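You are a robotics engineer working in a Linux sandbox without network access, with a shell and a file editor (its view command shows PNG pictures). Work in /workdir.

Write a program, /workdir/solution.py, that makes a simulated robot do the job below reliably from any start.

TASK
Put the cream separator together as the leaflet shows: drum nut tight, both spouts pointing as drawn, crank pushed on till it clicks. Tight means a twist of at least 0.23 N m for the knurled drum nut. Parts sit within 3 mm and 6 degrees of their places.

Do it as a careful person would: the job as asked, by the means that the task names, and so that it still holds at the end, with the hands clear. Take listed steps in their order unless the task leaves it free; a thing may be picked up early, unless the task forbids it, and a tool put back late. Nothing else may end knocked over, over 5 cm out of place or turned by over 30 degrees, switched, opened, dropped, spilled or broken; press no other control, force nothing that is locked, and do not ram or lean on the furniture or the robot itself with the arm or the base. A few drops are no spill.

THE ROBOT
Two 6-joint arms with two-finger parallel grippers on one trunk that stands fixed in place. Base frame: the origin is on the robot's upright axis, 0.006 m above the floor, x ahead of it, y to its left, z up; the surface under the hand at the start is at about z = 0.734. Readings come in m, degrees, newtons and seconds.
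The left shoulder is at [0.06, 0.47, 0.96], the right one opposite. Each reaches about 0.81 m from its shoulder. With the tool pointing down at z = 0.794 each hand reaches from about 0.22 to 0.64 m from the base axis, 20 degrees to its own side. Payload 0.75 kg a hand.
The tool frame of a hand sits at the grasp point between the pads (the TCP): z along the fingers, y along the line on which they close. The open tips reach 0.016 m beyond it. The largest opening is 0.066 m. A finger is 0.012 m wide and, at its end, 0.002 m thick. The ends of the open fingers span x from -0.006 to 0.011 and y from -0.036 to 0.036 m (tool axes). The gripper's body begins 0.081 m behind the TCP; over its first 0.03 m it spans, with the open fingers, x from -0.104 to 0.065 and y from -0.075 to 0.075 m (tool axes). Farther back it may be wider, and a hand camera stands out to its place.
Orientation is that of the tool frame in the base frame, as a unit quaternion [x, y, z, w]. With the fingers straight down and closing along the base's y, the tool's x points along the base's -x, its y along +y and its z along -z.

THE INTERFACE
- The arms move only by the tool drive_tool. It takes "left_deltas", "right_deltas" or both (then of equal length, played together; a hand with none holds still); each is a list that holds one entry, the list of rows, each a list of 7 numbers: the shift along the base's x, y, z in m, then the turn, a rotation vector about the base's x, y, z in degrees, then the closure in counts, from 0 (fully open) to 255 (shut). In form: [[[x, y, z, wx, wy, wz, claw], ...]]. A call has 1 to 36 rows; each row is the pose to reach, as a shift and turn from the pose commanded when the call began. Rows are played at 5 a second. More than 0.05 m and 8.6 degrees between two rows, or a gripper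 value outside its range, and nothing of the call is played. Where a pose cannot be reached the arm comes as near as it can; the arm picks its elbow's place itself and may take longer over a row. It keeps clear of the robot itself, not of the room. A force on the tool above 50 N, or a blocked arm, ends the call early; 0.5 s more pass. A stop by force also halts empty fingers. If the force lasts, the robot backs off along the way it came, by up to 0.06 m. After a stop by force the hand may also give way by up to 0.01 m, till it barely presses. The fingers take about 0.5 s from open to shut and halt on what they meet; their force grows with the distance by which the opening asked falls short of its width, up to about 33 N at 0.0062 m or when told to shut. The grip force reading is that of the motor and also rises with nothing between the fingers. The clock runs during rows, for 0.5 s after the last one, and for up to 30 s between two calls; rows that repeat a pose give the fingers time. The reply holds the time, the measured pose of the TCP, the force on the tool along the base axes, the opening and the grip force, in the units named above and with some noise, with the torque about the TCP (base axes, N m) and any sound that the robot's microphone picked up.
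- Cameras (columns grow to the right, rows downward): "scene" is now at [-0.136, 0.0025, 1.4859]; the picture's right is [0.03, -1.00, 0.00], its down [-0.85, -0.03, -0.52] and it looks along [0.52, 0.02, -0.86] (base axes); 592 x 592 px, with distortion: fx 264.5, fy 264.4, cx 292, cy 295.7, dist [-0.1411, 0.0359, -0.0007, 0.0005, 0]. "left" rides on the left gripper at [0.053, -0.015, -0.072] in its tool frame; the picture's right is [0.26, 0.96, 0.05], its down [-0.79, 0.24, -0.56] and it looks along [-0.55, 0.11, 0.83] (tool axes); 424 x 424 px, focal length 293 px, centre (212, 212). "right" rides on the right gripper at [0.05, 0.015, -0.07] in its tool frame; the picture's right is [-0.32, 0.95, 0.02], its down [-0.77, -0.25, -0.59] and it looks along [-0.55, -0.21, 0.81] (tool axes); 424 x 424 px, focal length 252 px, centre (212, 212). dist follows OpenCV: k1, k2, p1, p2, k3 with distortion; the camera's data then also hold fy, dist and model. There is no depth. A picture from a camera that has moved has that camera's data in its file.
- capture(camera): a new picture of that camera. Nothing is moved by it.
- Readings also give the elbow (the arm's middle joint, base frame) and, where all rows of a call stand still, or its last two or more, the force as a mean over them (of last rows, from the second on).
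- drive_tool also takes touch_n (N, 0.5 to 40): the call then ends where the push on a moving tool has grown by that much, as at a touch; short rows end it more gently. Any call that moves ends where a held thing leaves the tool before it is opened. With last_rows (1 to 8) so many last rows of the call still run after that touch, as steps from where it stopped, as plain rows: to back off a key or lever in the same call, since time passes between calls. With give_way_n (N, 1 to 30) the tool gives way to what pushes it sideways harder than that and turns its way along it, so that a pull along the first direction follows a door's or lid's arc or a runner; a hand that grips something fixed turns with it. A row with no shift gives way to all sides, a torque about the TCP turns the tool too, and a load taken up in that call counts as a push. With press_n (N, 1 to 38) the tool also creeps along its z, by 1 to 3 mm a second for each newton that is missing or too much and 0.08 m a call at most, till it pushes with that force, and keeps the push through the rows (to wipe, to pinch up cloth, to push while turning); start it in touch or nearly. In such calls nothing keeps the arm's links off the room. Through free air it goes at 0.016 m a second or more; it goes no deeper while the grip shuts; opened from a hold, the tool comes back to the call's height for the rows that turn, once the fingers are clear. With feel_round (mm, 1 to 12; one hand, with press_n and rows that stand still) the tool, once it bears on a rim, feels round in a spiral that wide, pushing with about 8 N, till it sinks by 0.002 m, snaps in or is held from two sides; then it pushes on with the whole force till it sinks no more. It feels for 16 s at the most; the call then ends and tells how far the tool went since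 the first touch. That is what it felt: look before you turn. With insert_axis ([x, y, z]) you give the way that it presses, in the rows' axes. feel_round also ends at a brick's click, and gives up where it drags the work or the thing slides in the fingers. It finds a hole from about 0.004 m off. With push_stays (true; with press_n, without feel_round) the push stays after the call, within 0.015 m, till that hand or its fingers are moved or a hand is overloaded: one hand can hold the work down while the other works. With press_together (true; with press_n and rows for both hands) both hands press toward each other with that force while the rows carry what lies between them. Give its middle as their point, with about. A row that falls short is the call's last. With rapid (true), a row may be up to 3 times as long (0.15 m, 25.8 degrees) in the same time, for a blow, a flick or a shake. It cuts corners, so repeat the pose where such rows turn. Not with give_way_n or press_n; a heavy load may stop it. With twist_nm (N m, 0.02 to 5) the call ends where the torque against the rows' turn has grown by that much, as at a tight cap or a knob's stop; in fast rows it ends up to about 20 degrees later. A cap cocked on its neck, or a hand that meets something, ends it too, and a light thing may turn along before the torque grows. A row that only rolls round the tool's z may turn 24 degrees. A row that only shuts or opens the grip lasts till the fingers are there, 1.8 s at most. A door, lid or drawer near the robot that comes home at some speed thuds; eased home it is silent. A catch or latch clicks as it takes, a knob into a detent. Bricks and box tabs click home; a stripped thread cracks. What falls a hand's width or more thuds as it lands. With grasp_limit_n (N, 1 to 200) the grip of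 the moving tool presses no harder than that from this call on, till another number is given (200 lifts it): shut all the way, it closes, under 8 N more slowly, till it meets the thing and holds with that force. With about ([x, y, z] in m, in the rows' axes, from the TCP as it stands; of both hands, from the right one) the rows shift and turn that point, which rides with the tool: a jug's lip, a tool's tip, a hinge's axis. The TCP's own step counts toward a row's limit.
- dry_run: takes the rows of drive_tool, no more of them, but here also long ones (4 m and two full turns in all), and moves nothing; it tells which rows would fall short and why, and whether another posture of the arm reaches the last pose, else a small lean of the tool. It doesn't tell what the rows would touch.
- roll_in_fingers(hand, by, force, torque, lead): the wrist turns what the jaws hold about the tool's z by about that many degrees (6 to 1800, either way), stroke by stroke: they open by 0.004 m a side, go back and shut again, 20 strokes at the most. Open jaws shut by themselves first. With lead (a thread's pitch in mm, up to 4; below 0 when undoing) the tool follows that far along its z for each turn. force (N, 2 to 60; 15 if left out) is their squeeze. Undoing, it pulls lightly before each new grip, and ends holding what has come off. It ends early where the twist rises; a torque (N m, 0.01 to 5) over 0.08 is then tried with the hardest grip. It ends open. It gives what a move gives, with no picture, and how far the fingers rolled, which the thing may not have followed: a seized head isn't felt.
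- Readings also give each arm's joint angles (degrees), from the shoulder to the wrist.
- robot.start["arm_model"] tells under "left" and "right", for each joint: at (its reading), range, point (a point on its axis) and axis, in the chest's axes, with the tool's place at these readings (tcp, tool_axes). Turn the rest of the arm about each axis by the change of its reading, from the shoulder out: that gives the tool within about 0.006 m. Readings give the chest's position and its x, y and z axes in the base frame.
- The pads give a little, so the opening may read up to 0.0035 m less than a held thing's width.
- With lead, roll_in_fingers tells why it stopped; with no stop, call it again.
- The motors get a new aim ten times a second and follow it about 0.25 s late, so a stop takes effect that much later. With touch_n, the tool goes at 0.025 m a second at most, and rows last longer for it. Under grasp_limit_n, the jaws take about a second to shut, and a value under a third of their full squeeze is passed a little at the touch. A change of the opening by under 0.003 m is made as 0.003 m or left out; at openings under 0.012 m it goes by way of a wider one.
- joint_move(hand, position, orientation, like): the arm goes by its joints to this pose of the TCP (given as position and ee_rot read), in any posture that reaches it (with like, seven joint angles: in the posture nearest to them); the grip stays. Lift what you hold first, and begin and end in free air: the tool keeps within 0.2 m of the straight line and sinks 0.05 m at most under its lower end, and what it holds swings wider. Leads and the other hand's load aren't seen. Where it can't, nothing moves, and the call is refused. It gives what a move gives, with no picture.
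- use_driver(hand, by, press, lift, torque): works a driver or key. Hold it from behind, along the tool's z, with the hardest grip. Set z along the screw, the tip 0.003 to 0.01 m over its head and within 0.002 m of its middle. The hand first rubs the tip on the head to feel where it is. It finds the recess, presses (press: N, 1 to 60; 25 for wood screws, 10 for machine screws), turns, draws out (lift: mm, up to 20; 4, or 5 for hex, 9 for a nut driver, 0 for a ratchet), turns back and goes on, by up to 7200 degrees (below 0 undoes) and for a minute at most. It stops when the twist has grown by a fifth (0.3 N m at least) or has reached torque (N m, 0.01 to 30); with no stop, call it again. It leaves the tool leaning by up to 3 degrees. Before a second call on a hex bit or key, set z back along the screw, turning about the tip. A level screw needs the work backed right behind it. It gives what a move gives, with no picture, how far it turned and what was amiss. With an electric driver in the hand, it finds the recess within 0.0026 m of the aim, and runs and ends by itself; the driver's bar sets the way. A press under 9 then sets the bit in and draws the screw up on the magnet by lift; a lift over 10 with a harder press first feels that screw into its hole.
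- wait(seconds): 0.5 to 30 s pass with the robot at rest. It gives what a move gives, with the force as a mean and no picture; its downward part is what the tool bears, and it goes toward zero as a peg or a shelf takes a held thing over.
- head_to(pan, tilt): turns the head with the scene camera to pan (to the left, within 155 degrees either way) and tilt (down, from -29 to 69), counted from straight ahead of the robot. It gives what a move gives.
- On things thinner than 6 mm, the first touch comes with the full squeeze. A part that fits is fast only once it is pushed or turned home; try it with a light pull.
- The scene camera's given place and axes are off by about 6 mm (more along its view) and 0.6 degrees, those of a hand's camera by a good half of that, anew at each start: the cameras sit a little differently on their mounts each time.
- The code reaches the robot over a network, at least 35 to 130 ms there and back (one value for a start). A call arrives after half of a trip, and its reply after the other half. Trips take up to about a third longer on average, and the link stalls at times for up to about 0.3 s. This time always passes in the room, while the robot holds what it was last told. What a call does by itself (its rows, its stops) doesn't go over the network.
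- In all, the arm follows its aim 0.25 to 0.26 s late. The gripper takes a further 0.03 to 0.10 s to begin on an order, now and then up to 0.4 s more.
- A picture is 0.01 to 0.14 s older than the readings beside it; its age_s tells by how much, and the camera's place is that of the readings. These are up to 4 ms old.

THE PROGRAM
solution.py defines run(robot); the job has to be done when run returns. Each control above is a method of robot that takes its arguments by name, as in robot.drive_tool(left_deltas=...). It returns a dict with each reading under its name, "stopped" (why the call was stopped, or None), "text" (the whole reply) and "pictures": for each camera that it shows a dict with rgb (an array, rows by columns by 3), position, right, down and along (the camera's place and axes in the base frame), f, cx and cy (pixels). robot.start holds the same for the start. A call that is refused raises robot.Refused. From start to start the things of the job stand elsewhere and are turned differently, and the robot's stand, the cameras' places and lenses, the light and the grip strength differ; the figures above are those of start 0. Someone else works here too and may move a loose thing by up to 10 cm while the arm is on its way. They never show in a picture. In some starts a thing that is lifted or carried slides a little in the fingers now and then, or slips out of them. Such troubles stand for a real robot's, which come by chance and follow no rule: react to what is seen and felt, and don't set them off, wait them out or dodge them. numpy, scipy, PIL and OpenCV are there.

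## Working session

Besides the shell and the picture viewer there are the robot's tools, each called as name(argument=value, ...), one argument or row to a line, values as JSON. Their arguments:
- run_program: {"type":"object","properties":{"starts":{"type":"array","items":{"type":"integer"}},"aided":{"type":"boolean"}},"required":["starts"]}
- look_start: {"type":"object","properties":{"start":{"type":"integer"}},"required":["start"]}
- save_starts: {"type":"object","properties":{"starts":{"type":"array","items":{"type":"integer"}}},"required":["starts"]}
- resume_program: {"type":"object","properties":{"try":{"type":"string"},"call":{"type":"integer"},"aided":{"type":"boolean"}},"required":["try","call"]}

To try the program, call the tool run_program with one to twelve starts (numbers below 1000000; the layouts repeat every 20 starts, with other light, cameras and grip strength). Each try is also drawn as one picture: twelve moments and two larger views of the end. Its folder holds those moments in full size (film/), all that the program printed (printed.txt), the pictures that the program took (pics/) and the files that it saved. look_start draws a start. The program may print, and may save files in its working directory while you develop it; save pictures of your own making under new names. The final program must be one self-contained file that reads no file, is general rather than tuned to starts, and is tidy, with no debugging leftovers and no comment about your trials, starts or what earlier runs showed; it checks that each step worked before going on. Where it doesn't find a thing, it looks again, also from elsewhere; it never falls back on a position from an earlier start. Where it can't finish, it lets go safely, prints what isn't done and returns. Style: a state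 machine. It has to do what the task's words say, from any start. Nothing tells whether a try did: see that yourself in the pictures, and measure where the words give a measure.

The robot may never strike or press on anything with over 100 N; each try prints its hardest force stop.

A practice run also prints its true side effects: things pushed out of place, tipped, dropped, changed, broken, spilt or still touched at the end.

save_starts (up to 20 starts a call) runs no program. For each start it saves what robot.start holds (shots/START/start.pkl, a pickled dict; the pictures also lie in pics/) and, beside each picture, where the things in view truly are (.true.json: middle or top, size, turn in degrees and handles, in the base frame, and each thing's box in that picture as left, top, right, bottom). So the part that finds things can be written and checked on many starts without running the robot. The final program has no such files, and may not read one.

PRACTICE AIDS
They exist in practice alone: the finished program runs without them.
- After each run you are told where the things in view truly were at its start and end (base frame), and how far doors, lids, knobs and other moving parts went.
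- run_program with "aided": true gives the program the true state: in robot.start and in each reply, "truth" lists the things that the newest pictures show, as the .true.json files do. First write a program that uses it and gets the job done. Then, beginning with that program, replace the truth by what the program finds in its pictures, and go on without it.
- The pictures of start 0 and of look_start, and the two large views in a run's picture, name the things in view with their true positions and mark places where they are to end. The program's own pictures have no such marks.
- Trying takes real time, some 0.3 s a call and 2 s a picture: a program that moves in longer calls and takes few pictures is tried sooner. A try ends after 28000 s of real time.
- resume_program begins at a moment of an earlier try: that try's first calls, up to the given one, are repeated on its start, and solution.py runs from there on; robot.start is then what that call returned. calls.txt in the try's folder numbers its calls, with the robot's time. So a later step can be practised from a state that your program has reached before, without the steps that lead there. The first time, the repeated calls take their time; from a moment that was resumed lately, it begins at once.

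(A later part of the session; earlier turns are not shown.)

View /workdir/tmp/a.png

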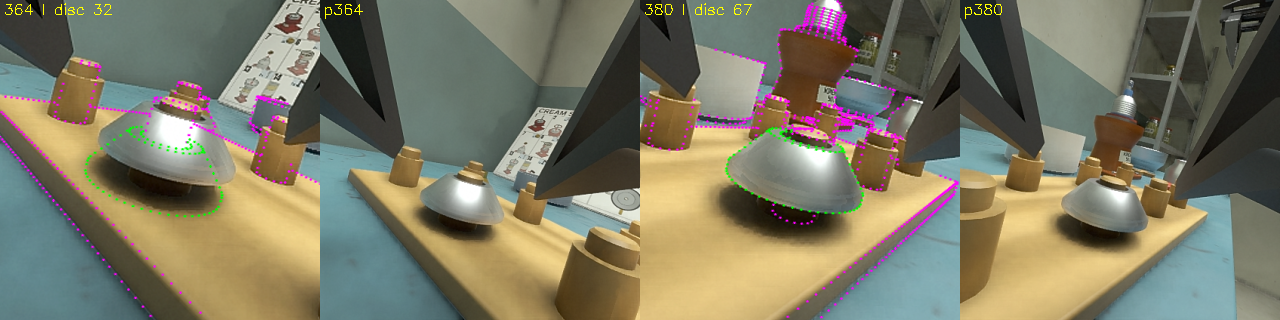

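```bash
cd /workdir && ls && wc -l src/* && cat src/e_world.py
```

```text
crop.py
dev
mk.py
mo.py
o.sh
old
pics
runs
shots
show.py
solution.py
src
start0
tmp
tv.py
    95 src/a_head.py
   302 src/b_arm.py
   224 src/c_shapes.py
   241 src/d_view.py
   347 src/e_world.py
   361 src/f_plan.py
   547 src/h_job.py
  2117 total


# ---------------------------------------------------------------- what is known of the room

def doubt(shift_mm, turn_degrees):
    """Standard deviations of a pose; each argument is one number, or one for each axis."""
    return np.r_[np.broadcast_to(shift_mm, 3) * MM, np.radians(np.broadcast_to(turn_degrees, 3))] + 1e-7


ON_TABLE = doubt((20, 20, 0), (0, 0, 20))
ROUGH_CAMERA, STEADY_CAMERA = doubt(1.0, 0.3), doubt(0.3, 0.08)
SURE = 0.3  # the agreement with the pictures above which a part counts as found


class World:
    """The parts, their common scale, the table's height and the arms' errors, all fitted to the pictures."""

    def __init__(self, arms):
        self.arms = arms
        self.parts = []
        self.scale, self.table = 1.0, 0.74
        self.room = [Part("robot", Pose(), 1.0)]  # what else is in the arms' way
        self.bench = None  # the table's top

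    def one(self, kind):
        return next((part for part in self.parts if part.kind == kind), None)

    def area(self):
        """The middle and the half sizes of the stretch of table in which parts are looked for."""
        return (0.51, self.one("body").pose.p[1]), (0.34, 0.7)

    def laid(self, kind, xy, yaw=0.0):
        height = self.table + RESTS_AT.get(kind, 0) * MM * self.scale
        return Part(kind, Pose([xy[0], xy[1], height], turn(Z, yaw)), self.scale)

    def fit(self, views, loose, reaches, fixed=(), calibrate=False, hiding=None):
        """Moves the loose parts ({part: doubt}) and the cameras till the outlines lie on the edges.
        Returns, for each part, how many of its samples are visible and how many of those found an edge."""
        parts, hiding = [*loose, *fixed], self.parts if hiding is None else hiding
        moved = np.zeros(6 * len(loose))
        shared = 36 if calibrate else 0
        size = shared + 6 * len(loose)
        sigma = np.concatenate([Arm.DOUBT, Arm.DOUBT, [0.05, 0.02]] * calibrate + [*loose.values(), []])
        for reach in reaches:
            wanted = np.concatenate([-self.arms[0].errors, -self.arms[1].errors, [0, 0]] * calibrate + [-moved])
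            terms = [self.terms(view, parts, hiding, len(loose), shared, reach) for view in views]
            left = [term[2] for term in terms]
            for _ in range(4):
                normal, right, own = np.diag(sigma ** -2.0), wanted / sigma ** 2, []
                for view, (lens, rest, offset, weight, _), residual in zip(views, terms, left):
                    w = weight / (1 + (residual / (0.3 * reach)) ** 2) ** 2
                    cross = (lens.T * w) @ rest
                    solved = np.linalg.solve((lens.T * w) @ lens + np.diag(view.doubt ** -2.0),
                                             np.c_[lens.T @ (w * offset) + (view.anchor - view.nudge) / view.doubt ** 2, cross])
                    normal = normal + (rest.T * w) @ rest - cross.T @ solved[:, 1:]
                    right = right + rest.T @ (w * offset) - cross.T @ solved[:, 0]
                    own.append(solved)
                step = np.linalg.solve(normal, right) if size else right
                nudges = [solved[:, 0] - solved[:, 1:] @ step for solved in own]
                left = [term[2] - term[0] @ nudge - term[1] @ step for term, nudge in zip(terms, nudges)]
            if calibrate:
                self.recalibrate(step[:shared])
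            moved += step[shared:]
            for part, move in zip(loose, step[shared:].reshape(-1, 6)):
                part.pose = part.pose.turned(spin(move[3:])).shifted(move[:3])
            for view, nudge in zip(views, nudges):
                view.nudge = view.nudge + nudge
                view.locate()
        tally = np.zeros((len(parts), 2))
        for view, (_, _, _, weight, owner), residual in zip(views, terms, left):
            found = weight * (abs(residual) < 0.9)
            view.match = found.sum() / (len(found) + 10)
            np.add.at(tally, owner, np.c_[np.ones(len(found)), found])
        return dict(zip(parts, tally))

    def terms(self, view, parts, hiding, count, shared, reach):
        """One view's edge offsets, and their derivatives by its camera's pose and by all other unknowns."""
        points, pixels, normals, owner = view.outline(parts, hiding)
        offset, weight = view.edges(pixels, normals, reach) if len(points) else (np.zeros(0), np.zeros(0))
        pull = view.pull(points, normals)
        lens = -np.c_[pull, np.cross(points - view.pose.p, pull)]
        rest = np.zeros((len(points), shared + 6 * count))
        origin = np.array([part.pose.p for part in parts])[owner]
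        rows = np.flatnonzero(owner < count)
        rest[rows[:, None], shared + 6 * owner[rows, None] + np.arange(6)] = np.c_[pull, np.cross(points - origin, pull)][rows]
        if shared:
            k = 17 * self.arms.index(view.arm)
            rest[:, k:k + 17] = lens @ view.arm.eye_jacobian(view.q)
            rest[:, 34] = (pull * (points - origin * [1, 1, 0] - Z * self.table)).sum(1)
            rest[:, 35] = pull[:, 2]
        return lens, rest, offset, weight, owner

    def recalibrate(self, step):
        for k, arm in enumerate(self.arms):
            arm.errors = arm.errors + step[17 * k:17 * k + 17]
        self.scale *= 1 + step[34]
        for part in self.parts:
            part.scale = self.scale
            part.pose = part.pose.shifted(Z * (step[35] + step[34] * (part.pose.p[2] - self.table)))
        self.table += step[35]

    def find_body(self, views, guess):
        """Calibrates both arms on the bolted body, which the scene camera has placed roughly."""
        body = self.laid("body", guess)
        self.parts, body.place = [body], "machine"
        body.solids = SHAPES["body"][:1]
        views = [view for view in views if view.shows(view.project(body.point([(0, 0, 40), (0, 0, 130)]))).all()]
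        for width in (44, 14):
            shifts = [self.slide(view, body, width) for view in views]
            self.absorb(views, body, shifts)
        self.fit(views, {body: ON_TABLE}, (6, 5, 4), calibrate=True)
        body.solids = SHAPES["body"]
        turned = [body.at(Pose(body.pose.p, turn(Z, yaw))) for yaw in np.arange(-45, 45, 1.5)]
        body.pose = turned[np.argmax(self.agreement(views, turned, 1.5))].pose
        self.fit(views, {body: ON_TABLE}, (6, 5, 4, 3, 3, 2, 2), calibrate=True)
        return views

    def slide(self, view, body, width):
        """Where the body's foot and top lie in the picture: its outline is tried at all shifts up to width."""
        _, pixels, normals, _ = view.outline([body], spacing=7)
        field = view.grain(width / 20 + 0.5)
        marks = view.project(body.point([(0, 0, 30), (0, 0, 170)]))
        pivot = marks.mean(0)
        steps = np.linspace(-width, width, 37)
        shifts = np.stack(np.meshgrid(steps, steps), -1).reshape(-1, 1, 2).astype(np.float32)
        best = (-1, marks)
        for zoom in 1 + width / 600 * np.linspace(-1, 1, 5):
            for cant in width / 12 * np.linspace(-1, 1, 3):
                R = turn(Z, cant)[:2, :2]
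                moved = ((pixels - pivot) @ R.T * zoom + pivot).astype(np.float32)
                score = sample(field, moved + shifts).reshape(len(shifts), -1) @ doubled(normals @ R.T).ravel().astype(np.float32)
                if score.max() > best[0]:
                    best = (score.max(), (marks - pivot) @ R.T * zoom + pivot + shifts[score.argmax()])
        return best[1]

    def absorb(self, views, body, marks):
        """Explains where the body's foot and top were seen by the arms' errors and the body's place."""
        sigma = np.r_[Arm.DOUBT, Arm.DOUBT, 0.04, 0.01, 0.02, 0.02]
        for tolerance in (30, 15, 8, 4, 3, 3):
            points = np.repeat(body.point([(0, 0, 30), (0, 0, 170)]), 2, axis=0)
            normal = np.diag(sigma ** -2.0)
            right = -np.r_[self.arms[0].errors, self.arms[1].errors, self.scale - 1, 0, 0, 0] / sigma ** 2
            for view, seen in zip(views, marks):
                pull = view.pull(points, np.tile(np.eye(2), (2, 1)))
                rows, k = np.zeros((4, 38)), 17 * self.arms.index(view.arm)
                rows[:, k:k + 17] = -np.c_[pull, np.cross(points - view.pose.p, pull)] @ view.arm.eye_jacobian(view.q)
                rows[:, 34:] = np.c_[pull[:, 2] * (points[:, 2] - self.table), pull[:, 2], pull[:, :2]]
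                miss = (seen - view.project(points[::2])).ravel()
                weight = 0.25 / (1 + (miss @ miss) / (2 * tolerance ** 2)) ** 2
                normal, right = normal + weight * rows.T @ rows, right + weight * rows.T @ miss
            step = np.linalg.solve(normal, right)
            self.recalibrate(step)
            body.pose = body.pose.shifted([step[36], step[37], 0])
            for view in views:
                view.locate()

    def agreement(self, views, candidates, blur, others=()):
        """For each candidate, how well the pictures' edges run along its outline (0 by chance, 1 at best)."""
        total = np.zeros((len(candidates), 2))
        for view in views:
            field = view.grain(blur)
            for k, part in enumerate(candidates):
                _, pixels, normals, _ = view.outline([part], others, 5)
                if len(pixels):
                    total[k] += (sample(field, pixels[None])[0] * doubled(normals)).sum(), len(pixels)
        return total[:, 0] / (total[:, 1] + 10)

    def missing(self, kinds):
        return Counter(kinds) - Counter(part.kind for part in self.parts if part.place != "lost")

    def find(self, kinds, views, centre, span, least, fallen=True):
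        """Looks for parts of these kinds on the table within span of centre, and enters the best matches."""
        wanted, found = Counter(kinds), []
        tried = [(self.settle(part, views), part) for kind in wanted for model in self.models(kind, fallen)
                 for part in self.candidates(model, views, centre, span)[:wanted[kind] + max(5, 24 // len(wanted))]]
        for kind in wanted:
            note(kind="find", what=kind, tried=sorted([(round(m, 2), np.round(p.pose.p[:2], 3)) for m, p in tried if p.kind == kind], key=lambda o: -o[0]))
        for merit, part in sorted(tried, key=lambda option: -option[0]):
            if merit > least and wanted[part.kind] and self.apart(part, found):
                found.append(part)
                wanted[part.kind] -= 1
        self.parts += found
        return found

    def renew(self, views, rounds):
        """Finds all the loose parts anew. One that doesn't show is kept, unless another is found in its place."""
        old = [part for part in self.parts if part.place in ("table", "lost") and part.kind in rounds[-1][0]]
        self.parts = [part for part in self.parts if part not in old]
        new = [part for kinds, least in rounds for part in self.find(self.missing(kinds), views, *self.area(), max(least, 0.38))]
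        self.parts += [part for part in old if self.missing(rounds[-1][0])[part.kind] and self.apart(part, new)]

    def apart(self, part, others):
        return all(np.linalg.norm((part.pose.p - other.pose.p)[:2]) > self.spacing(part.kind, other.kind) for other in others)

    def models(self, kind, fallen):
        """A part as it is laid out, and, if it may have been moved, as it lies elsewhere: last on the bare table."""
        return [self.laid(kind, (0, 0))] + [Part(kind, Pose(Z * self.table + pose.p * self.scale, pose.R), self.scale)
                                            for pose in LIES.get(kind, []) if fallen]

    def candidates(self, model, views, centre, span):
        """Parts at the places where the pictures hint at one, the likeliest first."""
        x, y = np.meshgrid(*(c + np.arange(-s, s, 4 * MM) for c, s in zip(centre, span)), indexing="ij")
        places = np.c_[x.ravel(), y.ravel(), np.zeros(x.size)]
        kind = model.kind
        if kind == "crank" or model.pose.axis[2] < 0.5:
            score, turns = self.footprint_votes(views, model, places, x.shape)
        else:
            tall = [part for part in self.parts if part.solids[0].radius > 0.05 or part.place == "hand"]
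            votes = sum(view.votes(model, places, tall) for view in views)
            score, turns = votes[:, 0] / (votes[:, 1] + 0.3), np.broadcast_to(np.eye(3), (x.size, 3, 3))
        score[self.bench.distance(places + Z * self.table) > 0.01] = 0
        for part in self.parts:
            if part.place == "table" and part.kind in FOOTPRINT:
                away = np.linalg.norm(places[:, :2] - part.pose.p[:2], axis=1)
                score[away < self.spacing(kind, part.kind)] = 0
                score[away < 0.03] *= 1 + ((kind, part.kind) == ("plug", "stand"))
        grid = score.reshape(x.shape).astype(np.float32)
        peaks = np.flatnonzero((grid == cv2.dilate(grid, np.ones((7, 7)))) & (grid > 0.4 * grid.max()))
        return [model.at(Pose(model.pose.p + places[k], turns[k])) for k in peaks[np.argsort(-score[peaks])]]

    def spacing(self, a, b):
        """How near two things of these kinds can stand to each other."""
        return -1 if {a, b} == {"plug", "stand"} else (FOOTPRINT.get(a, 10) + FOOTPRINT.get(b, 10) - 12) * MM * self.scale

    def footprint_votes(self, views, model, places, shape):
        """Matches the dark crank on either face, or the white plug, at any turn against the table seen from above."""
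        tint, sign, flips = ([0, 1, 1], -1, (0, 180)) if model.kind == "crank" else ([1, 0, 0], 1, [0])
        points = places + model.pose.p
        layers = []
        for view in views:
            pixels, sight = view.project(points), view.pose.p - points
            seen = view.shows(pixels) & (unit(sight)[:, 2] > 0.5)
            if seen.any():
                light = np.log(sample(view.tones, pixels.reshape(*shape, 2)) @ tint).ravel()
                layers.append([(light - np.median(light[seen])) * seen, seen] * unit(sight)[:, 2] ** 4)
        total, weight = np.sum(layers, axis=0) if layers else np.zeros((2, len(places)))
        contrast = np.clip(sign * total / (weight + 1e-3), 0, 0.5).reshape(shape).astype(np.float32)
        cells = np.c_[np.mgrid[-34:35, -34:35].reshape(2, -1).T, np.zeros(69 * 69)] * 4 * MM
        turns = np.array([turn(Z, yaw) @ turn(X, flip) @ model.pose.R for yaw in range(0, 360, 6) for flip in flips])
        scores = []
        for R in turns:
            gap = model.at(Pose(R=R)).distance(cells + Z * 3 * MM).reshape(69, 69)
            inside, border = gap < MM, (gap > 4 * MM) & (gap < 11 * MM)
            scores.append(cv2.filter2D(contrast, -1, inside / inside.sum() - border / border.sum()).ravel())
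        return np.max(scores, axis=0), turns[np.argmax(scores, axis=0)]

    def best_views(self, part, views, count=5):
        sizes = [len(view.outline([part], self.parts, 8)[0]) for view in views]
        return [views[k] for k in np.argsort(sizes)[::-1][:count] if sizes[k]]

    def settle(self, part, views):
        """Fits a part that stands on the table to the pictures that show it best; returns its agreement."""
        views = [copy(view) for view in self.best_views(part, views)]
        if not views:
            return 0.0
        if part.kind in SPOUTS:
            part.solids = SHAPES[part.kind][:1]
        self.fit(views, {part: ON_TABLE}, (6, 4, 3))
        if part.kind in SPOUTS:
            pipes = [part.at(Pose(part.pose.p, turn(Z, yaw))) for yaw in range(0, 360, 3)]
            for pipe in pipes:
                pipe.solids = pipe.solids[1:]
            part.pose, part.solids = pipes[np.argmax(self.agreement(views, pipes, 2.0, [part]))].pose, SHAPES[part.kind]
            self.fit(views, {part: ON_TABLE}, (6, 4, 3))
        return self.agreement(views, [part], 0.7, self.parts)[0] * self.likeness(part, views)

    def likeness(self, part, views):
        """1 where the pictures show the part's colour on its surface, less the more they differ from it."""
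        points, tones = part.surface(0.006), []
        for view in views:
            seen = points[view.shows(view.project(points))]
            for other in {part, *self.parts}:
                seen = seen[~other.hides(seen, view.pose.p)]
            if len(seen):
                tones += list(2 * np.log(sample(view.tones, view.project(seen)[None])[0]))
        if not tones:
            return 0.0
        hue = np.median(np.array(tones) @ [[1, 0], [-1, -1], [0, 1]], axis=0)
        wanted = np.array(HUES.get(part.kind, (0, 0)))
        miss = min(np.linalg.norm(hue - wanted * strength) for strength in (0.7, 1, 1.3))
        return float(np.exp(-0.5 * (max(0, miss - 0.2) / 0.15) ** 2))

    def add_holders(self, views):
        """Enters what the parts rest on."""
        discs = [part for part in self.parts if part.kind == "disc"]
        if len(discs) > 4:
            places = np.array([disc.pose.p[:2] for disc in discs])
            along = np.linalg.svd(places - places.mean(0))[2][0]
            self.parts += [self.laid("board", places.mean(0), heading(along) + 90)] + [self.laid("peg", p) for p in places]
        if self.one("ring"):
            crosses = [self.laid("cross", self.one("ring").pose.p, yaw) for yaw in range(0, 90, 15)]
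            near = self.best_views(crosses[0], views, 3)
            for cross in crosses:
                self.fit(near, {cross: ON_TABLE}, (6, 4, 3), [self.one("ring")])
            self.parts.append(crosses[np.argmax(self.agreement(near, crosses, 0.7, self.parts))])

    def machine(self):
        return [part for part in self.parts if part.place == "machine"]

    def track(self, part, views, sigma, guesses, fixed=(), allowed=lambda pose: True):
        """Fits one part from the most promising of the guessed poses; returns its agreement with the pictures."""
        others = [other for other in self.parts if other is not part and np.linalg.norm(other.middle - part.middle) < 0.3]
        still = [view.frozen() for view in views]
        results = [(-1.0, guesses[0])]
        for guess in guesses:
            part.pose = guess
            self.fit(still, {part: sigma}, (4, 3, 2), hiding=others)
            if allowed(part.pose):
                results.append((self.agreement(still, [part], 0.7, others)[0], part.pose))
        merit, part.pose = max(results, key=lambda result: result[0])
        if fixed and merit > 0:
            self.fit(views, {part: sigma}, (3, 2), fixed, hiding=others)
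            merit = self.agreement(views, [part], 0.7, others)[0]
        note(kind="track", part=part, views=views, merits=[merit] + [result[0] for result in results[1:]], guess=guesses[0])
        return merit

    def scatter(self, part, views, frame, sigma, count=4):
        """The part's pose, and the few others that suit the pictures best among many random moves in this frame."""
        outlines = []
        for view in views:
            points, _, normals, _ = view.outline([part], self.parts, 7)
            if len(points):
                outlines.append((view, frame.local(points).astype(np.float32), doubled(normals).ravel().astype(np.float32)))

        def merits(moves, blur):
            total, turns = np.zeros(len(moves)), Rotation.from_rotvec(moves[:, 3:]).as_matrix()
            for view, points, normals in outlines:
                lens = view.pose.inv() @ frame
                c = (lens.R @ turns).astype(np.float32) @ points.T + lens(moves[:, :3]).astype(np.float32)[..., None]
                pixels = (c[:, :2] * view.focal / np.maximum(c[:, 2:], 0.01)).transpose(0, 2, 1) + view.centre.astype(np.float32)
                total += sample(view.grain(blur), pixels).reshape(len(moves), -1) @ normals
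            return total

        random = np.random.default_rng(0)
        moves = random.normal(size=(5000, 6)) * sigma * random.uniform(0.2, 1, (5000, 1))
        moves = moves[np.argsort(-merits(moves, 3.0))[:24]]
        for blur, size in ((2.5, 1.2), (2.0, 0.8), (1.5, 0.5), (1.0, 0.3)):
            steps = random.normal(size=(len(moves), 60, 6)) * np.minimum(sigma, doubt(size, 1.5 * size))
            tried = moves[:, None] + steps * np.linspace(0, 1, 60)[:, None] ** 0.5
            scores = merits(tried.reshape(-1, 6), blur).reshape(len(moves), -1)
            moves = tried[np.arange(len(moves)), scores.argmax(1)]
        poses = [part.pose]
        for move in moves[np.argsort(-scores.max(1))]:
            pose = frame @ Pose(move[:3], spin(move[3:])) @ frame.inv() @ part.pose
            if all(np.linalg.norm(pose.p - other.p) > MM or angle(pose.axis, other.axis) > 2 for other in poses):
                poses.append(pose)
        return poses[:count + 1]
```

```bash
cd /workdir && sed -n 1,420p src/h_job.py
```

```text
# ---------------------------------------------------------------- the job

STEPS = ["ring", "carrier", *["disc"] * 8, "top disc", "cover", "nut", *SPOUTS, "chamber", "float", "tank", "plug", "crank"]
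# The parts that are easy to see are looked for first, and clear matches go before faint ones.
ROUNDS = (["tank", *SPOUTS, "chamber", "ring", "float"], 0.5), *(([*STEPS, "stand"], least) for least in (0.55, 0.4, SURE))
# Heights over the table in mm: where a part's underside ends up, and where its close fit begins.
SEATS = {"ring": (133.4, 138.4), "carrier": (138.4, 226.3), "disc": (142.8, 189.4), "top disc": (142.8, 189.4),
         "cover": (137.6, 156), "nut": (215.7, 226.3), "milk spout": (119.9, 126), "cream spout": (184.3, 190),
         "chamber": (234.4, 240.5), "float": (238.7, 245), "tank": (270.3, 276.5), "plug": (279.5, 305)}
SHAFT = (0, -74.4, 94.3), 13.6  # where the crank's hub ends up, and the shaft's length
PUSH_FITS = {"plug": 19, "crank": 11}  # over so many mm
DISC_PITCH = 4.45
BOSS = 138.4
THREAD_PITCH = 1.5
TIGHT, TWIST = 0.23, 0.3  # N m: what counts as tight, and with a margin, which is given up only if the fingers keep slipping


class Unfinished(Exception):
    """The job cannot be finished."""


class Job:
    """The state machine. Each state is a method that returns the next one."""

    def __init__(self, robot):
        self.robot = robot
        self.arms = [Arm(robot, side) for side in ("left", "right")]
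        self.world = World(self.arms)
        self.planner = Planner(self.world)
        self.done, self.tries = 0, Counter()
        self.stalls = 0  # how often the nut has withstood the full twist
        self.part = self.plan = None
        self.parking = self.quitting = False
        self.source = None  # where the part in the hand came from
        self.retreat = None  # where the loaded hand goes first if a move is stopped in a close fit
        self.leaflet, self.bearings, self.dues = None, {}, {}

    def run(self, state):
        while state:
            note(kind="state", job=self, state=state.__name__)
            try:
                state = state()
            except (Stopped, self.robot.Refused) as reason:
                print(f"{state.__name__}: {reason}")
                state = self.recover
            except Unfinished as reason:
                print(f"Giving up: {reason}.")
                state = self.give_up

    # ---- means

    @property
    def arm(self):
        return self.plan.arm

    @property
    def goal(self):
        return self.plan.goal

    @property
    def height(self):
        """How far the part still is from its goal, along the way in."""
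        return (self.part.pose.p - self.goal.pose.p) @ self.goal.out

    def count(self, what, limit):
        """Counts one more try of something in this step."""
        self.tries[what] += 1
        if self.tries[what] > limit:
            raise Unfinished(f"too many tries to {what}")
        return self.tries[what]

    def picture(self, arm):
        view = View(arm, self.robot.capture(camera=arm.side)["pictures"][arm.side])
        other = self.planner.other(arm)
        view.blank(*other.spheres(other.q, other.opening))
        return view

    def travel(self, arm, goal):
        other = self.planner.other(arm)
        in_the_way = self.planner.apart(arm, *arm.spheres(goal, WIDEST)) < 0.07
        route = None if in_the_way and not other.load else self.planner.route(arm, goal)
        if route is None and not other.load:
            away = self.planner.route(other, other.rest())
            if away and other.way(other.q, other.rest()) > 0.05:
                other.sweep(away, 0.04)
            route = self.planner.route(arm, goal)
        if route is None:
            raise Stopped("no free way")
        arm.sweep(route, 0.025 if arm.load else 0.04)
        if arm.adrift and self.planner.clearance(arm, goal) > 0.025:
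            arm.reset(goal)

    def look(self, arm, part, distance, dip, avoid=()):
        """A list with a picture of the part by this hand's camera, empty if it cannot get one."""
        q = self.planner.viewpoint(arm, part.surface(part.solids[0].radius / 2), distance, dip, [view.pose.p for view in avoid])
        if q is None:
            return []
        if arm.way(arm.q, q) > 0.03:
            self.travel(arm, q)
        if arm.claw:
            arm.fingers(WIDEST)
        return [self.picture(arm)]

    def nearest(self, point):
        return sorted(self.arms, key=lambda arm: np.linalg.norm(arm.shoulder - point))

    def seats(self, step, planner):
        """The goals for this step's part: the crank fits its round shaft at any turn, the float may be let go a bit early."""
        world, kind = planner.world, STEPS[step]
        body, size = world.one("body"), MM * world.scale
        if kind == "crank":
            cranks = [Part(kind, Pose(body.point(SHAFT[0]), body.pose.R @ turn(Y, by)), world.scale) for by in range(0, 360, 6)]
            others = [part for part in world.parts if part.kind not in ("body", "crank")]
            return [Goal(crank.pose, -body.pose.R[:, 1], SHAFT[1] * size + 0.024, SHAFT[1] * size, -np.inf)
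                    for crank in cranks if planner.gaps(crank.surface(), 0.012, others).min() > 0]
        height, entry = SEATS[kind]
        height += DISC_PITCH * STEPS[:step].count("disc") if "disc" in kind else 0
        pose = body.pose @ Pose(Z * height * size, turn(Z, self.bearings.get(kind, 0)))
        top = world.table + entry * size if kind == "plug" else max(part.surface()[:, 2].max() for part in world.machine())
        floors = height + np.arange(9, 30, 4) if kind == "float" else [BOSS + 1.5]
        return [Goal(pose, Z, top + 0.024 - pose.p[2], (entry - height) * size, world.table + floor * size) for floor in floors]

    def foresee(self, step):
        """A planner for the room as it will be at this step."""
        planner = Planner(copy(self.world))
        parts = planner.world.parts = list(self.world.parts)
        for earlier in range(self.done, step):
            loose = [part for part in parts if part.kind == STEPS[earlier] and part.place != "machine"]
            parts.append(Part(STEPS[earlier], self.seats(earlier, planner)[0].pose, self.world.scale))
            parts[-1].place = "machine"
            if loose:
                parts.remove(loose[0])
        return planner

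    def due(self, part):
        """The step at which a part is best picked up: its own, unless the growing machine would hem it in."""
        def cost(step):
            return effort(self.foresee(step).berths(part, [resting(part.pose)]))

        own = STEPS.index(part.kind)
        if part not in self.dues:
            late = cost(own)
            early = [(cost(step) + 2.5, step) for step in range(self.done, own) if late > 4 and (STEPS[step] != "disc" or step == self.done)]
            self.dues[part] = min([(late, own), *early], key=lambda option: option[0])[1]
        return self.dues[part]

    def inspect(self, views):
        """Measures how the part lies in the hand, against the machine."""
        arm, part, world = self.arm, self.part, self.world
        machine = [] if self.parking else world.machine()
        if machine:
            world.fit(views, {}, (6, 4, 3), machine)
        tool = views[0].pose @ arm.eye().inv()
        part.pose = tool @ arm.hold
        guesses = world.scatter(part, views, tool @ Pose(PADS), doubt((4, 1.5, 4), (6, 10, 6)))
        merit = world.track(part, views, doubt(5, 8), guesses, machine)
        arm.hold = arm.tool().inv() @ part.pose
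        return merit

    def upright(self, height):
        """The tool's pose that holds the part square to its goal, at this height over it."""
        R = self.goal.pose.R if self.part.kind in UNROUND else between(self.part.pose.axis, self.goal.pose.axis) @ self.part.pose.R
        return Pose(self.goal.pose.p + self.goal.out * height, R) @ self.arm.hold.inv()

    def advance(self, tool):
        """Brings the open fingers round the part."""
        if gape(self.part, self.plan.hold) < WIDEST:
            self.arm.fingers(gape(self.part, self.plan.hold))
        for distance, within in ((30, 4), (18, 1.5), (8, 2), (0, 1)):
            if not self.arm.settle(tool.shifted(self.plan.side * distance * MM), -self.plan.side, within * MM):
                raise Stopped("the fingers are held back")
        if (tool.p - self.arm.tool().p) @ self.plan.side > 2 * MM:
            self.arm.settle(tool, 0 * Z, 1.5 * MM)

    def holding(self):
        return max(0.8 * MM, girth(self.part, self.plan.hold) - 4.5 * MM) < self.arm.opening < girth(self.part, self.plan.hold) + 3 * MM

    def plugged(self):
        """Whether the part is the plug and sticks in the tank, which would be lifted with it."""
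        tip = self.world.one("body").local(self.part.pose.p) / MM
        return self.part.kind == "plug" and np.hypot(*tip[:2]) < 12 and SEATS["tank"][0] < tip[2] < SEATS["plug"][1] - 5

    def pinch(self):
        self.arm.fingers(0)
        if not self.holding():
            raise Stopped(f"the fingers have missed the {self.part.kind}")

    def let_go(self, place, pose):
        arm = self.arm
        arm.load, self.retreat, self.part.place, self.part.pose = None, None, place, pose
        self.dues.pop(self.part, None)
        if self.part.kind == "plug":  # the barely opened fingers keep it from rolling away
            arm.fingers(girth(self.part, self.plan.hold) + 3 * MM)
            self.robot.wait(seconds=2)
        arm.fingers(gape(self.part, self.plan.hold))
        arm.line(self.planner.escape(arm), 0.008)
        if arm.claw:
            arm.fingers(WIDEST)

    # ---- states

    def survey(self):
        world = self.world
        for arm in self.arms:
            arm.reset(arm.rest())
        self.robot.head_to(pan=0, tilt=48)
        overview = Overview(self.robot.capture(camera="scene")["pictures"]["scene"])
        centre = np.r_[overview.body(world.table), world.table + 0.1]
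        views = []
        for arm in self.arms:
            for tool in survey_poses(arm, centre):
                arm.sweep([arm.inverse(tool)], 0.045)
                views.append(self.picture(arm))
            arm.sweep([arm.rest()], 0.045)
        world.find_body(views, centre)
        world.bench = Part("table", overview.table(world.one("body").pose), 1.0)
        self.leaflet = overview.leaflet(world.bench.pose)
        world.room[1:] = [Part("walls", world.bench.pose, 1.0), self.leaflet]
        for view in views:
            view.locate()
        for kinds, least in ROUNDS:
            world.find(world.missing(kinds), views, *world.area(), least, least < 0.5)
            world.fit(views, {part: ON_TABLE for part in world.parts}, (6, 4, 3, 2), calibrate=True)
            for view in views:
                view.doubt = STEADY_CAMERA
        world.add_holders(views)
        return self.read_leaflet

    def read_leaflet(self):
        """Reads the spouts' bearings off the drawing, till two pictures agree."""
        self.count("read the leaflet", 3)
        leaflet, views, readings = self.leaflet, [], []
        arm = self.nearest(leaflet.point(DRAWING))[0]
        for distance, dip in ((0.3, 45), (0.22, 35), (0.25, 55), (0.2, 40), (0.35, 40)):
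            mark = Part("float", Pose(leaflet.point(DRAWING - 30 * X)), 1.0)
            for view in self.look(arm, mark, distance, dip, views):
                views.append(view)
                reading = read_drawing(view, leaflet)
                if reading is None:
                    continue
                for other in readings:
                    if abs(wrap(reading[1] - other[1])).max() < 4:
                        self.bearings = dict(zip(SPOUTS, other[1] + wrap(reading[1] - other[1]) / 2))
                        note(kind="bearings", a=reading[1], b=other[1])
                        return self.choose
                readings.append(reading)
        return self.read_leaflet

    def choose(self):
        """Picks the next part, the hand and the grip; where one grip won't do, by way of a spot on the table."""
        if self.done == len(STEPS) or self.quitting:
            return self.finish
        kind, planner = STEPS[self.done], self.planner
        attempt = self.count("place the " + kind, 12)
        parts = [part for part in self.world.parts if part.kind == kind and part.place != "machine"]
        parts = [part for part in parts if part.place == "askew"] or sorted(parts, key=lambda part: part.pose.p[0])
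        if self.world.missing(STEPS)[kind] or self.world.missing(STEPS) and not self.done and attempt == 1:
            return self.search
        for part in self.world.parts:
            if part.place == "table" and part.kind != kind and part.kind in STEPS[self.done:] and self.due(part) <= self.done:
                self.part = part
                return self.set_aside
        self.plan, self.part = Plan(np.inf), parts[0]
        seats = self.seats(self.done, planner)
        berths = {part: (planner.berths(part, [resting(part.pose)]), planner.berths(part, seats)) for part in parts}
        for part in parts:
            plan = transfer(*berths[part], self.plan.cost - 0.5)
            if plan.arm:
                self.plan, self.part = plan, part
        sources, goals = berths[self.part]
        detour = planner.relay(self.part, sources, planner, goals, self.plan.cost - 2) if self.plan.cost > 5 else Plan(np.inf)
        self.parking, self.plan = bool(detour.arm), detour if detour.arm else self.plan
        note(kind="plan", plan=self.plan)
        if not self.plan.arm:
            raise Unfinished(f"no hand can bring the {kind} to its place")
        return self.approach

    def set_aside(self):
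        """Plans to bring a later step's part to a spot where it will still be within reach."""
        part, step = self.part, STEPS.index(self.part.kind)
        later = self.foresee(step)
        plan = self.planner.relay(part, self.planner.berths(part, [resting(part.pose)]), later, later.berths(part, self.seats(step, later)))
        note(kind="plan", plan=plan)
        if not plan.arm:
            self.dues[part] = step
            return self.choose
        self.plan, self.parking = plan, True
        return self.approach

    def approach(self):
        """Brings the hand before the part and checks that it is still there."""
        arm, part, world = self.arm, self.part, self.world
        if arm.claw:
            arm.fingers(WIDEST)
        self.travel(arm, arm.joints((part.pose @ self.plan.hold).shifted(self.plan.side * APPROACH)))
        if part.place == "askew":
            return self.grasp
        views, was = [self.picture(arm)], part.pose
        sigma = doubt((5, 5, 1.5), (0, 0, 4 * (part.kind in UNROUND or was.axis[2] < 0.5)))
        if world.track(part, views, sigma, world.scatter(part, views, Pose(was.p), sigma)) < SURE:
            part.pose, part.place = was, "lost"
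            return self.search
        return self.grasp if np.linalg.norm(part.pose.p - was.p) < 0.008 else self.choose

    def grasp(self):
        arm, part, hold = self.arm, self.part, self.plan.hold
        tool = part.pose @ hold
        self.advance(tool)
        self.pinch()
        self.source = resting(part.pose) if part.place == "table" else self.seats(self.done, self.planner)[0]._replace(pose=part.pose)
        arm.load, arm.hold, part.place = part, arm.tool().inv() @ part.pose, "hand"
        arm.hold.p[1] = hold.inv().p[1]
        self.retreat = tool.shifted(self.source.out * self.source.rise)
        return self.press if self.plugged() else self.lift

    def lift(self):
        self.arm.line(self.retreat, 0.006, False)
        if np.linalg.norm(self.arm.tool().p - self.retreat.p) > 0.018:
            raise Stopped(f"the {self.part.kind} doesn't come free")
        self.retreat = None
        return self.carry

    def carry(self):
        arm = self.arm
        self.travel(arm, arm.joints(self.goal.pose.shifted(self.goal.out * self.goal.rise) @ self.plan.hold))
        return self.align

    def align(self):
        arm, part = self.arm, self.part
        side = [] if self.parking else self.look(self.planner.other(arm), part.at(part.pose.shifted(-Z * 0.04 * self.goal.out[2])), 0.25, 30)
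        self.inspect([self.picture(arm)] + side)
        return self.lower

    def lower(self):
        arm, part, goal = self.arm, self.part, self.goal
        drop = max(0.5 * MM, PUSH_FITS.get(part.kind, 0) * MM * (not self.parking), goal.floor - self.upright(0)(PAD)[:, 2].min())
        entry, self.retreat = max(goal.entry, drop - 3 * MM), self.upright(goal.rise)
        if goal.rise - entry > 0.035 and not self.parking:
            for height in np.linspace(goal.rise - 0.008, entry + 0.016, 4):
                arm.settle(self.upright(height), -goal.out, 3 * MM)
            self.inspect([self.picture(arm), self.picture(self.planner.other(arm))])
        for height, within in ((18, 4), (12, 3), (7, 2), (3, 0.7)):
            if self.height > entry + (height - 2) * MM or height < 15:
                arm.settle(self.upright(entry + height * MM), -goal.out, within * MM)
        if part.kind == "nut" and not self.parking:
            return self.engage
        heights = [entry - depth * MM for depth in (2, 7, 17, 32, 47, 62, 77) if entry - depth * MM > drop + 2 * MM]
        for height in heights + [drop] * bool(drop < entry + 2 * MM):
            if not arm.settle(self.upright(height), -goal.out, 1.5 * MM, 0.005):
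                break
        if self.height > max(drop + 3 * MM, entry - 5 * MM) and not self.parking:
            self.count(f"fit the {part.kind}", 6)
            return self.lift
        return self.press if part.kind in PUSH_FITS and not self.parking else self.release

    def press(self):
        """Pushes the part home step by step, harder where it doesn't move, and steers the hand to keep it straight."""
        arm, force, aside, yielded = self.arm, 4, np.zeros(3), []
        for _ in range(60):
            before = self.height
            arm.push(self.upright(before - 0.5 * MM).shifted(aside), -self.goal.out * force)
            note(kind="press", force=round(force), at=self.world.one("body").local(self.part.pose.p) / MM, off=(arm.tool().p - self.upright(self.height).p) / MM, turn=round(arm.tool().angle(self.upright(0)), 1))
            yielded += [force] * bool(before - self.height > MM)
            bottomed = self.height < (3.5 if force > max(yielded, default=np.inf) + 1 else 0.3) * MM
            home = arm.reply.get("heard") if self.part.kind == "crank" else bottomed
            aside += 0.6 * (self.upright(self.height).p - arm.tool().p)
            force = max(2, force + np.clip(3 - 1.2 * (before - self.height) / MM, -5, 3))
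            if home or force > 46 or np.linalg.norm(arm.reply[arm.side + "_force"]) > 46:
                break
        arm.relax()
        if home or self.plugged():
            return self.release
        self.count(f"fit the {self.part.kind}", 6)
        return self.lift

    def release(self):
        self.let_go("table" if self.parking else "put", self.goal.pose)
        return self.choose if self.parking else self.verify

    def verify(self):
        """Measures how the part sits on the machine, with further pictures where it seems amiss."""
        part, world, seat, out = self.part, self.world, self.goal.pose, self.goal.out
        views = [self.picture(arm) for arm in self.arms]
        for arm in (None, self.planner.other(self.arm), self.arm):
            part.pose = seat
            views += self.look(arm, part, 0.22, 35, views) if arm else []
            world.fit(views, {}, (6, 4, 3), world.machine())
            spins = {"crank": (4, 60, 4), **dict.fromkeys(SPOUTS, 4)}.get(part.kind, (4, 4, 0))
            guesses = world.scatter(part, views, seat, doubt(4, spins))
            guesses += [seat.shifted(out * height) for height in np.arange(5 * MM, self.goal.entry, 5 * MM)]
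            merit = world.track(part, views, doubt(5, 8), guesses, world.machine(), lambda pose: (pose.p - seat.p) @ out > -2 * MM)
            off = seat.inv() @ part.pose
            turned = off.angle(Pose()) if part.kind in SPOUTS else angle(off.R @ seat.R.T @ out, seat.R.T @ out)
            if merit > SURE and np.linalg.norm(part.middle - part.at(seat).middle) < 2.2 * MM and turned < 3.5:
                part.place = "machine"
                self.done += 1
                self.tries.clear()
                return self.choose
        part.place = "lost" if merit < SURE else "thread" if part.kind == "nut" else "askew"
        return self.tighten if part.place == "thread" else self.choose

    def engage(self):
        """Presses the nut lightly on the spindle while turning it, and feels by a pull whether it has taken the thread."""
        arm, goal = self.arm, self.goal
        for depth in (0, 3, 6):
            tool = self.upright(goal.entry - depth * MM)
            arm.line(tool, free=False)
            note(kind="miss", arm=arm, goal=tool)
        easy = [all(arm.strain(arm.joints(pose.turned(turn(Z, -by), goal.pose.p))) < 2.2 for pose in (tool, backed(tool)))
                for by in range(10, 70, 10)]
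        if easy[0]:
            arm.twist(tool, goal.pose.p, 10 * (easy + [False]).index(False), 5, TWIST)
        height = self.height
        arm.push(self.upright(height + MM), Z * 4)
        note(kind="pull", at=height / MM, rose=(self.height - height) / MM)
        if self.height > height + 2 * MM:
            self.count("start the nut", 8)
            return self.lift
```

```bash
cd /workdir && sed -n 420,550p src/h_job.py; grep -n "LIES" -A14 src/c_shapes.py | head -60; cat mk.py
```

```text
            return self.lift
        arm.relax()
        self.let_go("thread", Pose(goal.pose.p + Z * height))
        return self.tighten

    def tighten(self):
        """Runs the nut down stroke by stroke, till it withstands the full twist, and again from a fresh grip."""
        nut, seat = self.part, self.goal.pose
        arm, stroke = self.planner.stroke(nut)
        if not arm:
            raise Unfinished("no hand can turn the nut")
        tool, span = nut.pose @ stroke[0], 10 * (len(stroke) - 1)
        self.plan, sinks = Plan(0, arm, stroke[0], self.goal, -tool.axis), THREAD_PITCH * MM * span / 360
        self.travel(arm, arm.joints(backed(tool)))
        self.advance(tool)
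        while True:
            self.count("tighten the nut", 5400 // span)
            self.pinch()
            nearly = nut.pose.p[2] - sinks < seat.p[2] + 1.5 * MM
            self.tries["turn the seated nut"] += span * nearly
            torque = np.interp(self.tries["turn the seated nut"], (1000, 1800), (TWIST, TIGHT))
            turned = arm.twist(nut.pose @ stroke[0], seat.p, span, 3 if nearly else 7, torque)
            note(kind="stroke", degrees=span, stopped=not turned, left=(nut.pose.p[2] - seat.p[2]) / MM, T=arm.reply[arm.side + "_ft_torque"][2])
            if not turned:
                break
            self.stalls *= nearly
            nut.pose.p[2] = max(seat.p[2], nut.pose.p[2] - sinks)
            arm.fingers(gape(nut, stroke[0]))
            arm.follow([arm.joints(nut.pose @ hold) for hold in stroke[-2::-1]])
            if not arm.settle(nut.pose @ stroke[0], 0 * Z, 1.5 * MM):
                raise Stopped("the fingers are held back")
        self.stalls += 1
        self.let_go("put" if self.stalls > 1 else "thread", nut.pose)
        return self.verify if self.stalls > 1 else self.tighten

    def search(self):
        """Looks for what is missing: round where it was last seen, and by turns all over the table."""
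        world, attempt = self.world, self.count("find the " + STEPS[self.done], 6)
        lost = [part for part in world.parts if part.place == "lost"]
        if lost and attempt % 2:
            mark, views = world.laid("tank", lost[0].pose.p), []
            near, far = self.nearest(mark.pose.p)
            for arm in (near, far, near):
                views += self.look(arm, mark, 0.34, 45 + 5 * attempt, views)
            world.parts.remove(lost[0])
            if not world.find([lost[0].kind], views, mark.pose.p[:2], (0.14, 0.14), 0.42):
                world.parts.append(lost[0])
            return self.choose
        views = []
        for y, x in product(np.linspace(-0.5, 0.5, 5), (-0.16, 0.02, 0.2)):
            mark = world.laid("tank", world.bench.pose([x, y, 0]))
            views += self.look(self.nearest(mark.pose.p)[0], mark, 0.34, 45 + 5 * attempt)
        world.renew(views, ROUNDS)
        return self.choose

    def recover(self):
        """After a stop: feels whether the part is still held, gets the hand clear and takes up the work again."""
        self.count("get on after a stop", 10)
        if not self.plan:
            return self.read_leaflet if self.leaflet else self.survey
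        arm, part = self.arm, self.part
        if arm.load:
            arm.fingers(0)
            if self.plugged():
                self.let_go("put", part.pose)
            elif not self.holding():
                self.let_go("lost", part.pose)
            elif part.kind == "nut" and np.linalg.norm(part.pose.p - self.goal.pose.p) < self.goal.entry + 3 * MM and not self.parking:
                self.let_go("thread", Pose(self.goal.pose.p + Z * self.height))
            else:
                return self.lift if self.retreat else self.carry
        elif self.planner.clearance(arm, arm.q) < 0.01:
            self.let_go({"table": "lost", "askew": "put"}.get(part.place, part.place), part.pose)
        return {"put": self.verify, "thread": self.tighten}.get(part.place, self.choose)

    def give_up(self):
        """Puts what is held back where it came from; failing that, straight down."""
        again, self.quitting = self.quitting, True
        self.tries.clear()
        if not (self.plan and self.arm and self.arm.load):
            return self.report if again else self.finish
        if not again:
            self.plan, self.parking = self.plan._replace(goal=self.source), True
            return self.lift if self.retreat else self.carry
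        with suppress(Stopped, self.robot.Refused):
            self.arm.line(self.arm.tool().shifted(Z * (self.world.table - self.part.surface()[:, 2].min())), 0.004, touch_n=10)
        return self.release

    def finish(self):
        for arm in self.arms:
            self.travel(arm, arm.rest())
        return self.report

    def report(self):
        left = Counter(STEPS[self.done:])
        print("Not done: " + ", ".join(f"{n} x {kind}" for kind, n in left.items()) if left else "The separator is put together.")


def survey_poses(arm, body):
    """The tool's poses for a first look at this arm's half of the table and at the body, all well above the work."""
    side, bearing, lowest = arm.sign, heading(body - arm.shoulder), body[2] + 0.2

    def towards(target, bearing, dip, distance, cant=0):
        tool = arm.gaze(target, bearing, dip, distance, cant)
        for _ in range(20):
            wrist = backed(tool, arm.links[2]).p - arm.shoulder
            tool = tool.shifted(-unit(wrist * [1, 1, 0]) * max(0, np.linalg.norm(wrist) - 0.585))
            tool = tool.turned(between(tool.R @ arm.mount.R @ SIGHT, target - tool(arm.mount.p)), tool(arm.mount.p))
        return tool.shifted(Z * max(0, lowest - tool.p[2]))

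    def table(x, aside, swing, dip):
        target = np.array([x, body[1] + aside * side, body[2] - 0.09])
        return towards(target, heading(target - arm.shoulder) + swing * side, dip, 0.42)

    def level(swing, lean):
        R = turn(Z, bearing + swing * side)
        return Pose(body - R @ X * 0.21 + Z * 0.2, R @ turn(Y, 180 - lean))

    return [table(0.36, 0.48, 0, 68), table(0.62, 0.46, 0, 60), table(body[0] + 0.14, 0.2, 25, 60),
            towards(body, -105 * side, 50, 0.36), table(body[0] + 0.12, 0, -25, 65),
            towards(body, bearing - 15 * side, 45, 0.32, -30 * side), towards(body, bearing, 68, 0.32),
            towards(body, bearing + 15 * side, 45, 0.32, 30 * side), level(-18, 45), level(18, 30),
            towards(body, 0, 52, 0.36), table(0.33, 0, -20, 75), table(0.35, 0.24, -90, 70)]


def run(robot):
    job = Job(robot)
    job.run(job.survey)
166:LIES = {"ring": [Pose()], "disc": [Pose(Z * 11.2 * MM), Pose()], "plug": [Pose(), Pose(Z * 5.5 * MM, turn(Y, 85.7))]}  # off their holders
167-SPOUTS = ("milk spout", "cream spout")
168-UNROUND = (*SPOUTS, "crank")
169-FOOTPRINT = {kind: solids[0].corner[:, 0].max() / MM for kind, solids in SHAPES.items()
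170-             if isinstance(solids[0], Lathe) and kind not in ("peg", "plug")}
171-# The parts that are not grey: logarithms of red over green and of blue over green.
172-HUES = {"ring": (0.7, -0.27), "carrier": (-0.4, 0.25), "top disc": (0.05, -0.65), "nut": (0.05, -0.55),
173-        "cream spout": (0.2, -0.9), "float": (0.75, -0.25), "stand": (0.2, -0.4)}
174-
175-
176-class Part:
177-    """A thing in the room. Its place is "table", "hand", "lost", or on the machine: "put" till it is checked,
178-    "thread" for the loose nut, "askew", and "machine" once it sits right."""
179-
180-    def __init__(self, kind, pose, scale):
#!/usr/bin/env python
"""mk.py [-r RUN CALL [STATE]] [-u 'expr of job,state'] [-x extra.py] : builds a development solution.py"""
import sys,glob,pickle,zlib,base64,argparse
ap=argparse.ArgumentParser();ap.add_argument('-r',nargs='+');ap.add_argument('-u');ap.add_argument('-x');ap.add_argument('-v',action='store_true');a=ap.parse_args()
s=''.join(open(f).read() for f in sorted(glob.glob('/workdir/src/*.py')))+open('/workdir/dev/harness.py').read()
if not a.v: s+='''
import builtins as _bi
_OUT=open('out.txt','w')
def print(*a):
    t=' '.join(map(str,a));_OUT.write(t+'\\n');_OUT.flush()
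    if not t.startswith((' ','[')): _bi.print(t[-700:])
'''
if a.x: s+=open(a.x).read()
if a.u: s+='\n_UNTIL = lambda job, state: %s\n'%a.u
if a.r:
    L=pickle.load(open(glob.glob('/workdir/runs/%s/log.pkl'%a.r[0])[0],'rb'));e=[e for e in L if e['kind']=='state' and e['n']==int(a.r[1])][0]
    s+='\n_RESUME = %r\n'%((e['n'],a.r[2] if len(a.r)>2 else e['state'],base64.b64encode(zlib.compress(e['snap']))),);print(e['state'],e['done'])
open('/workdir/solution.py','w').write(s);compile(s,'solution.py','exec')
```

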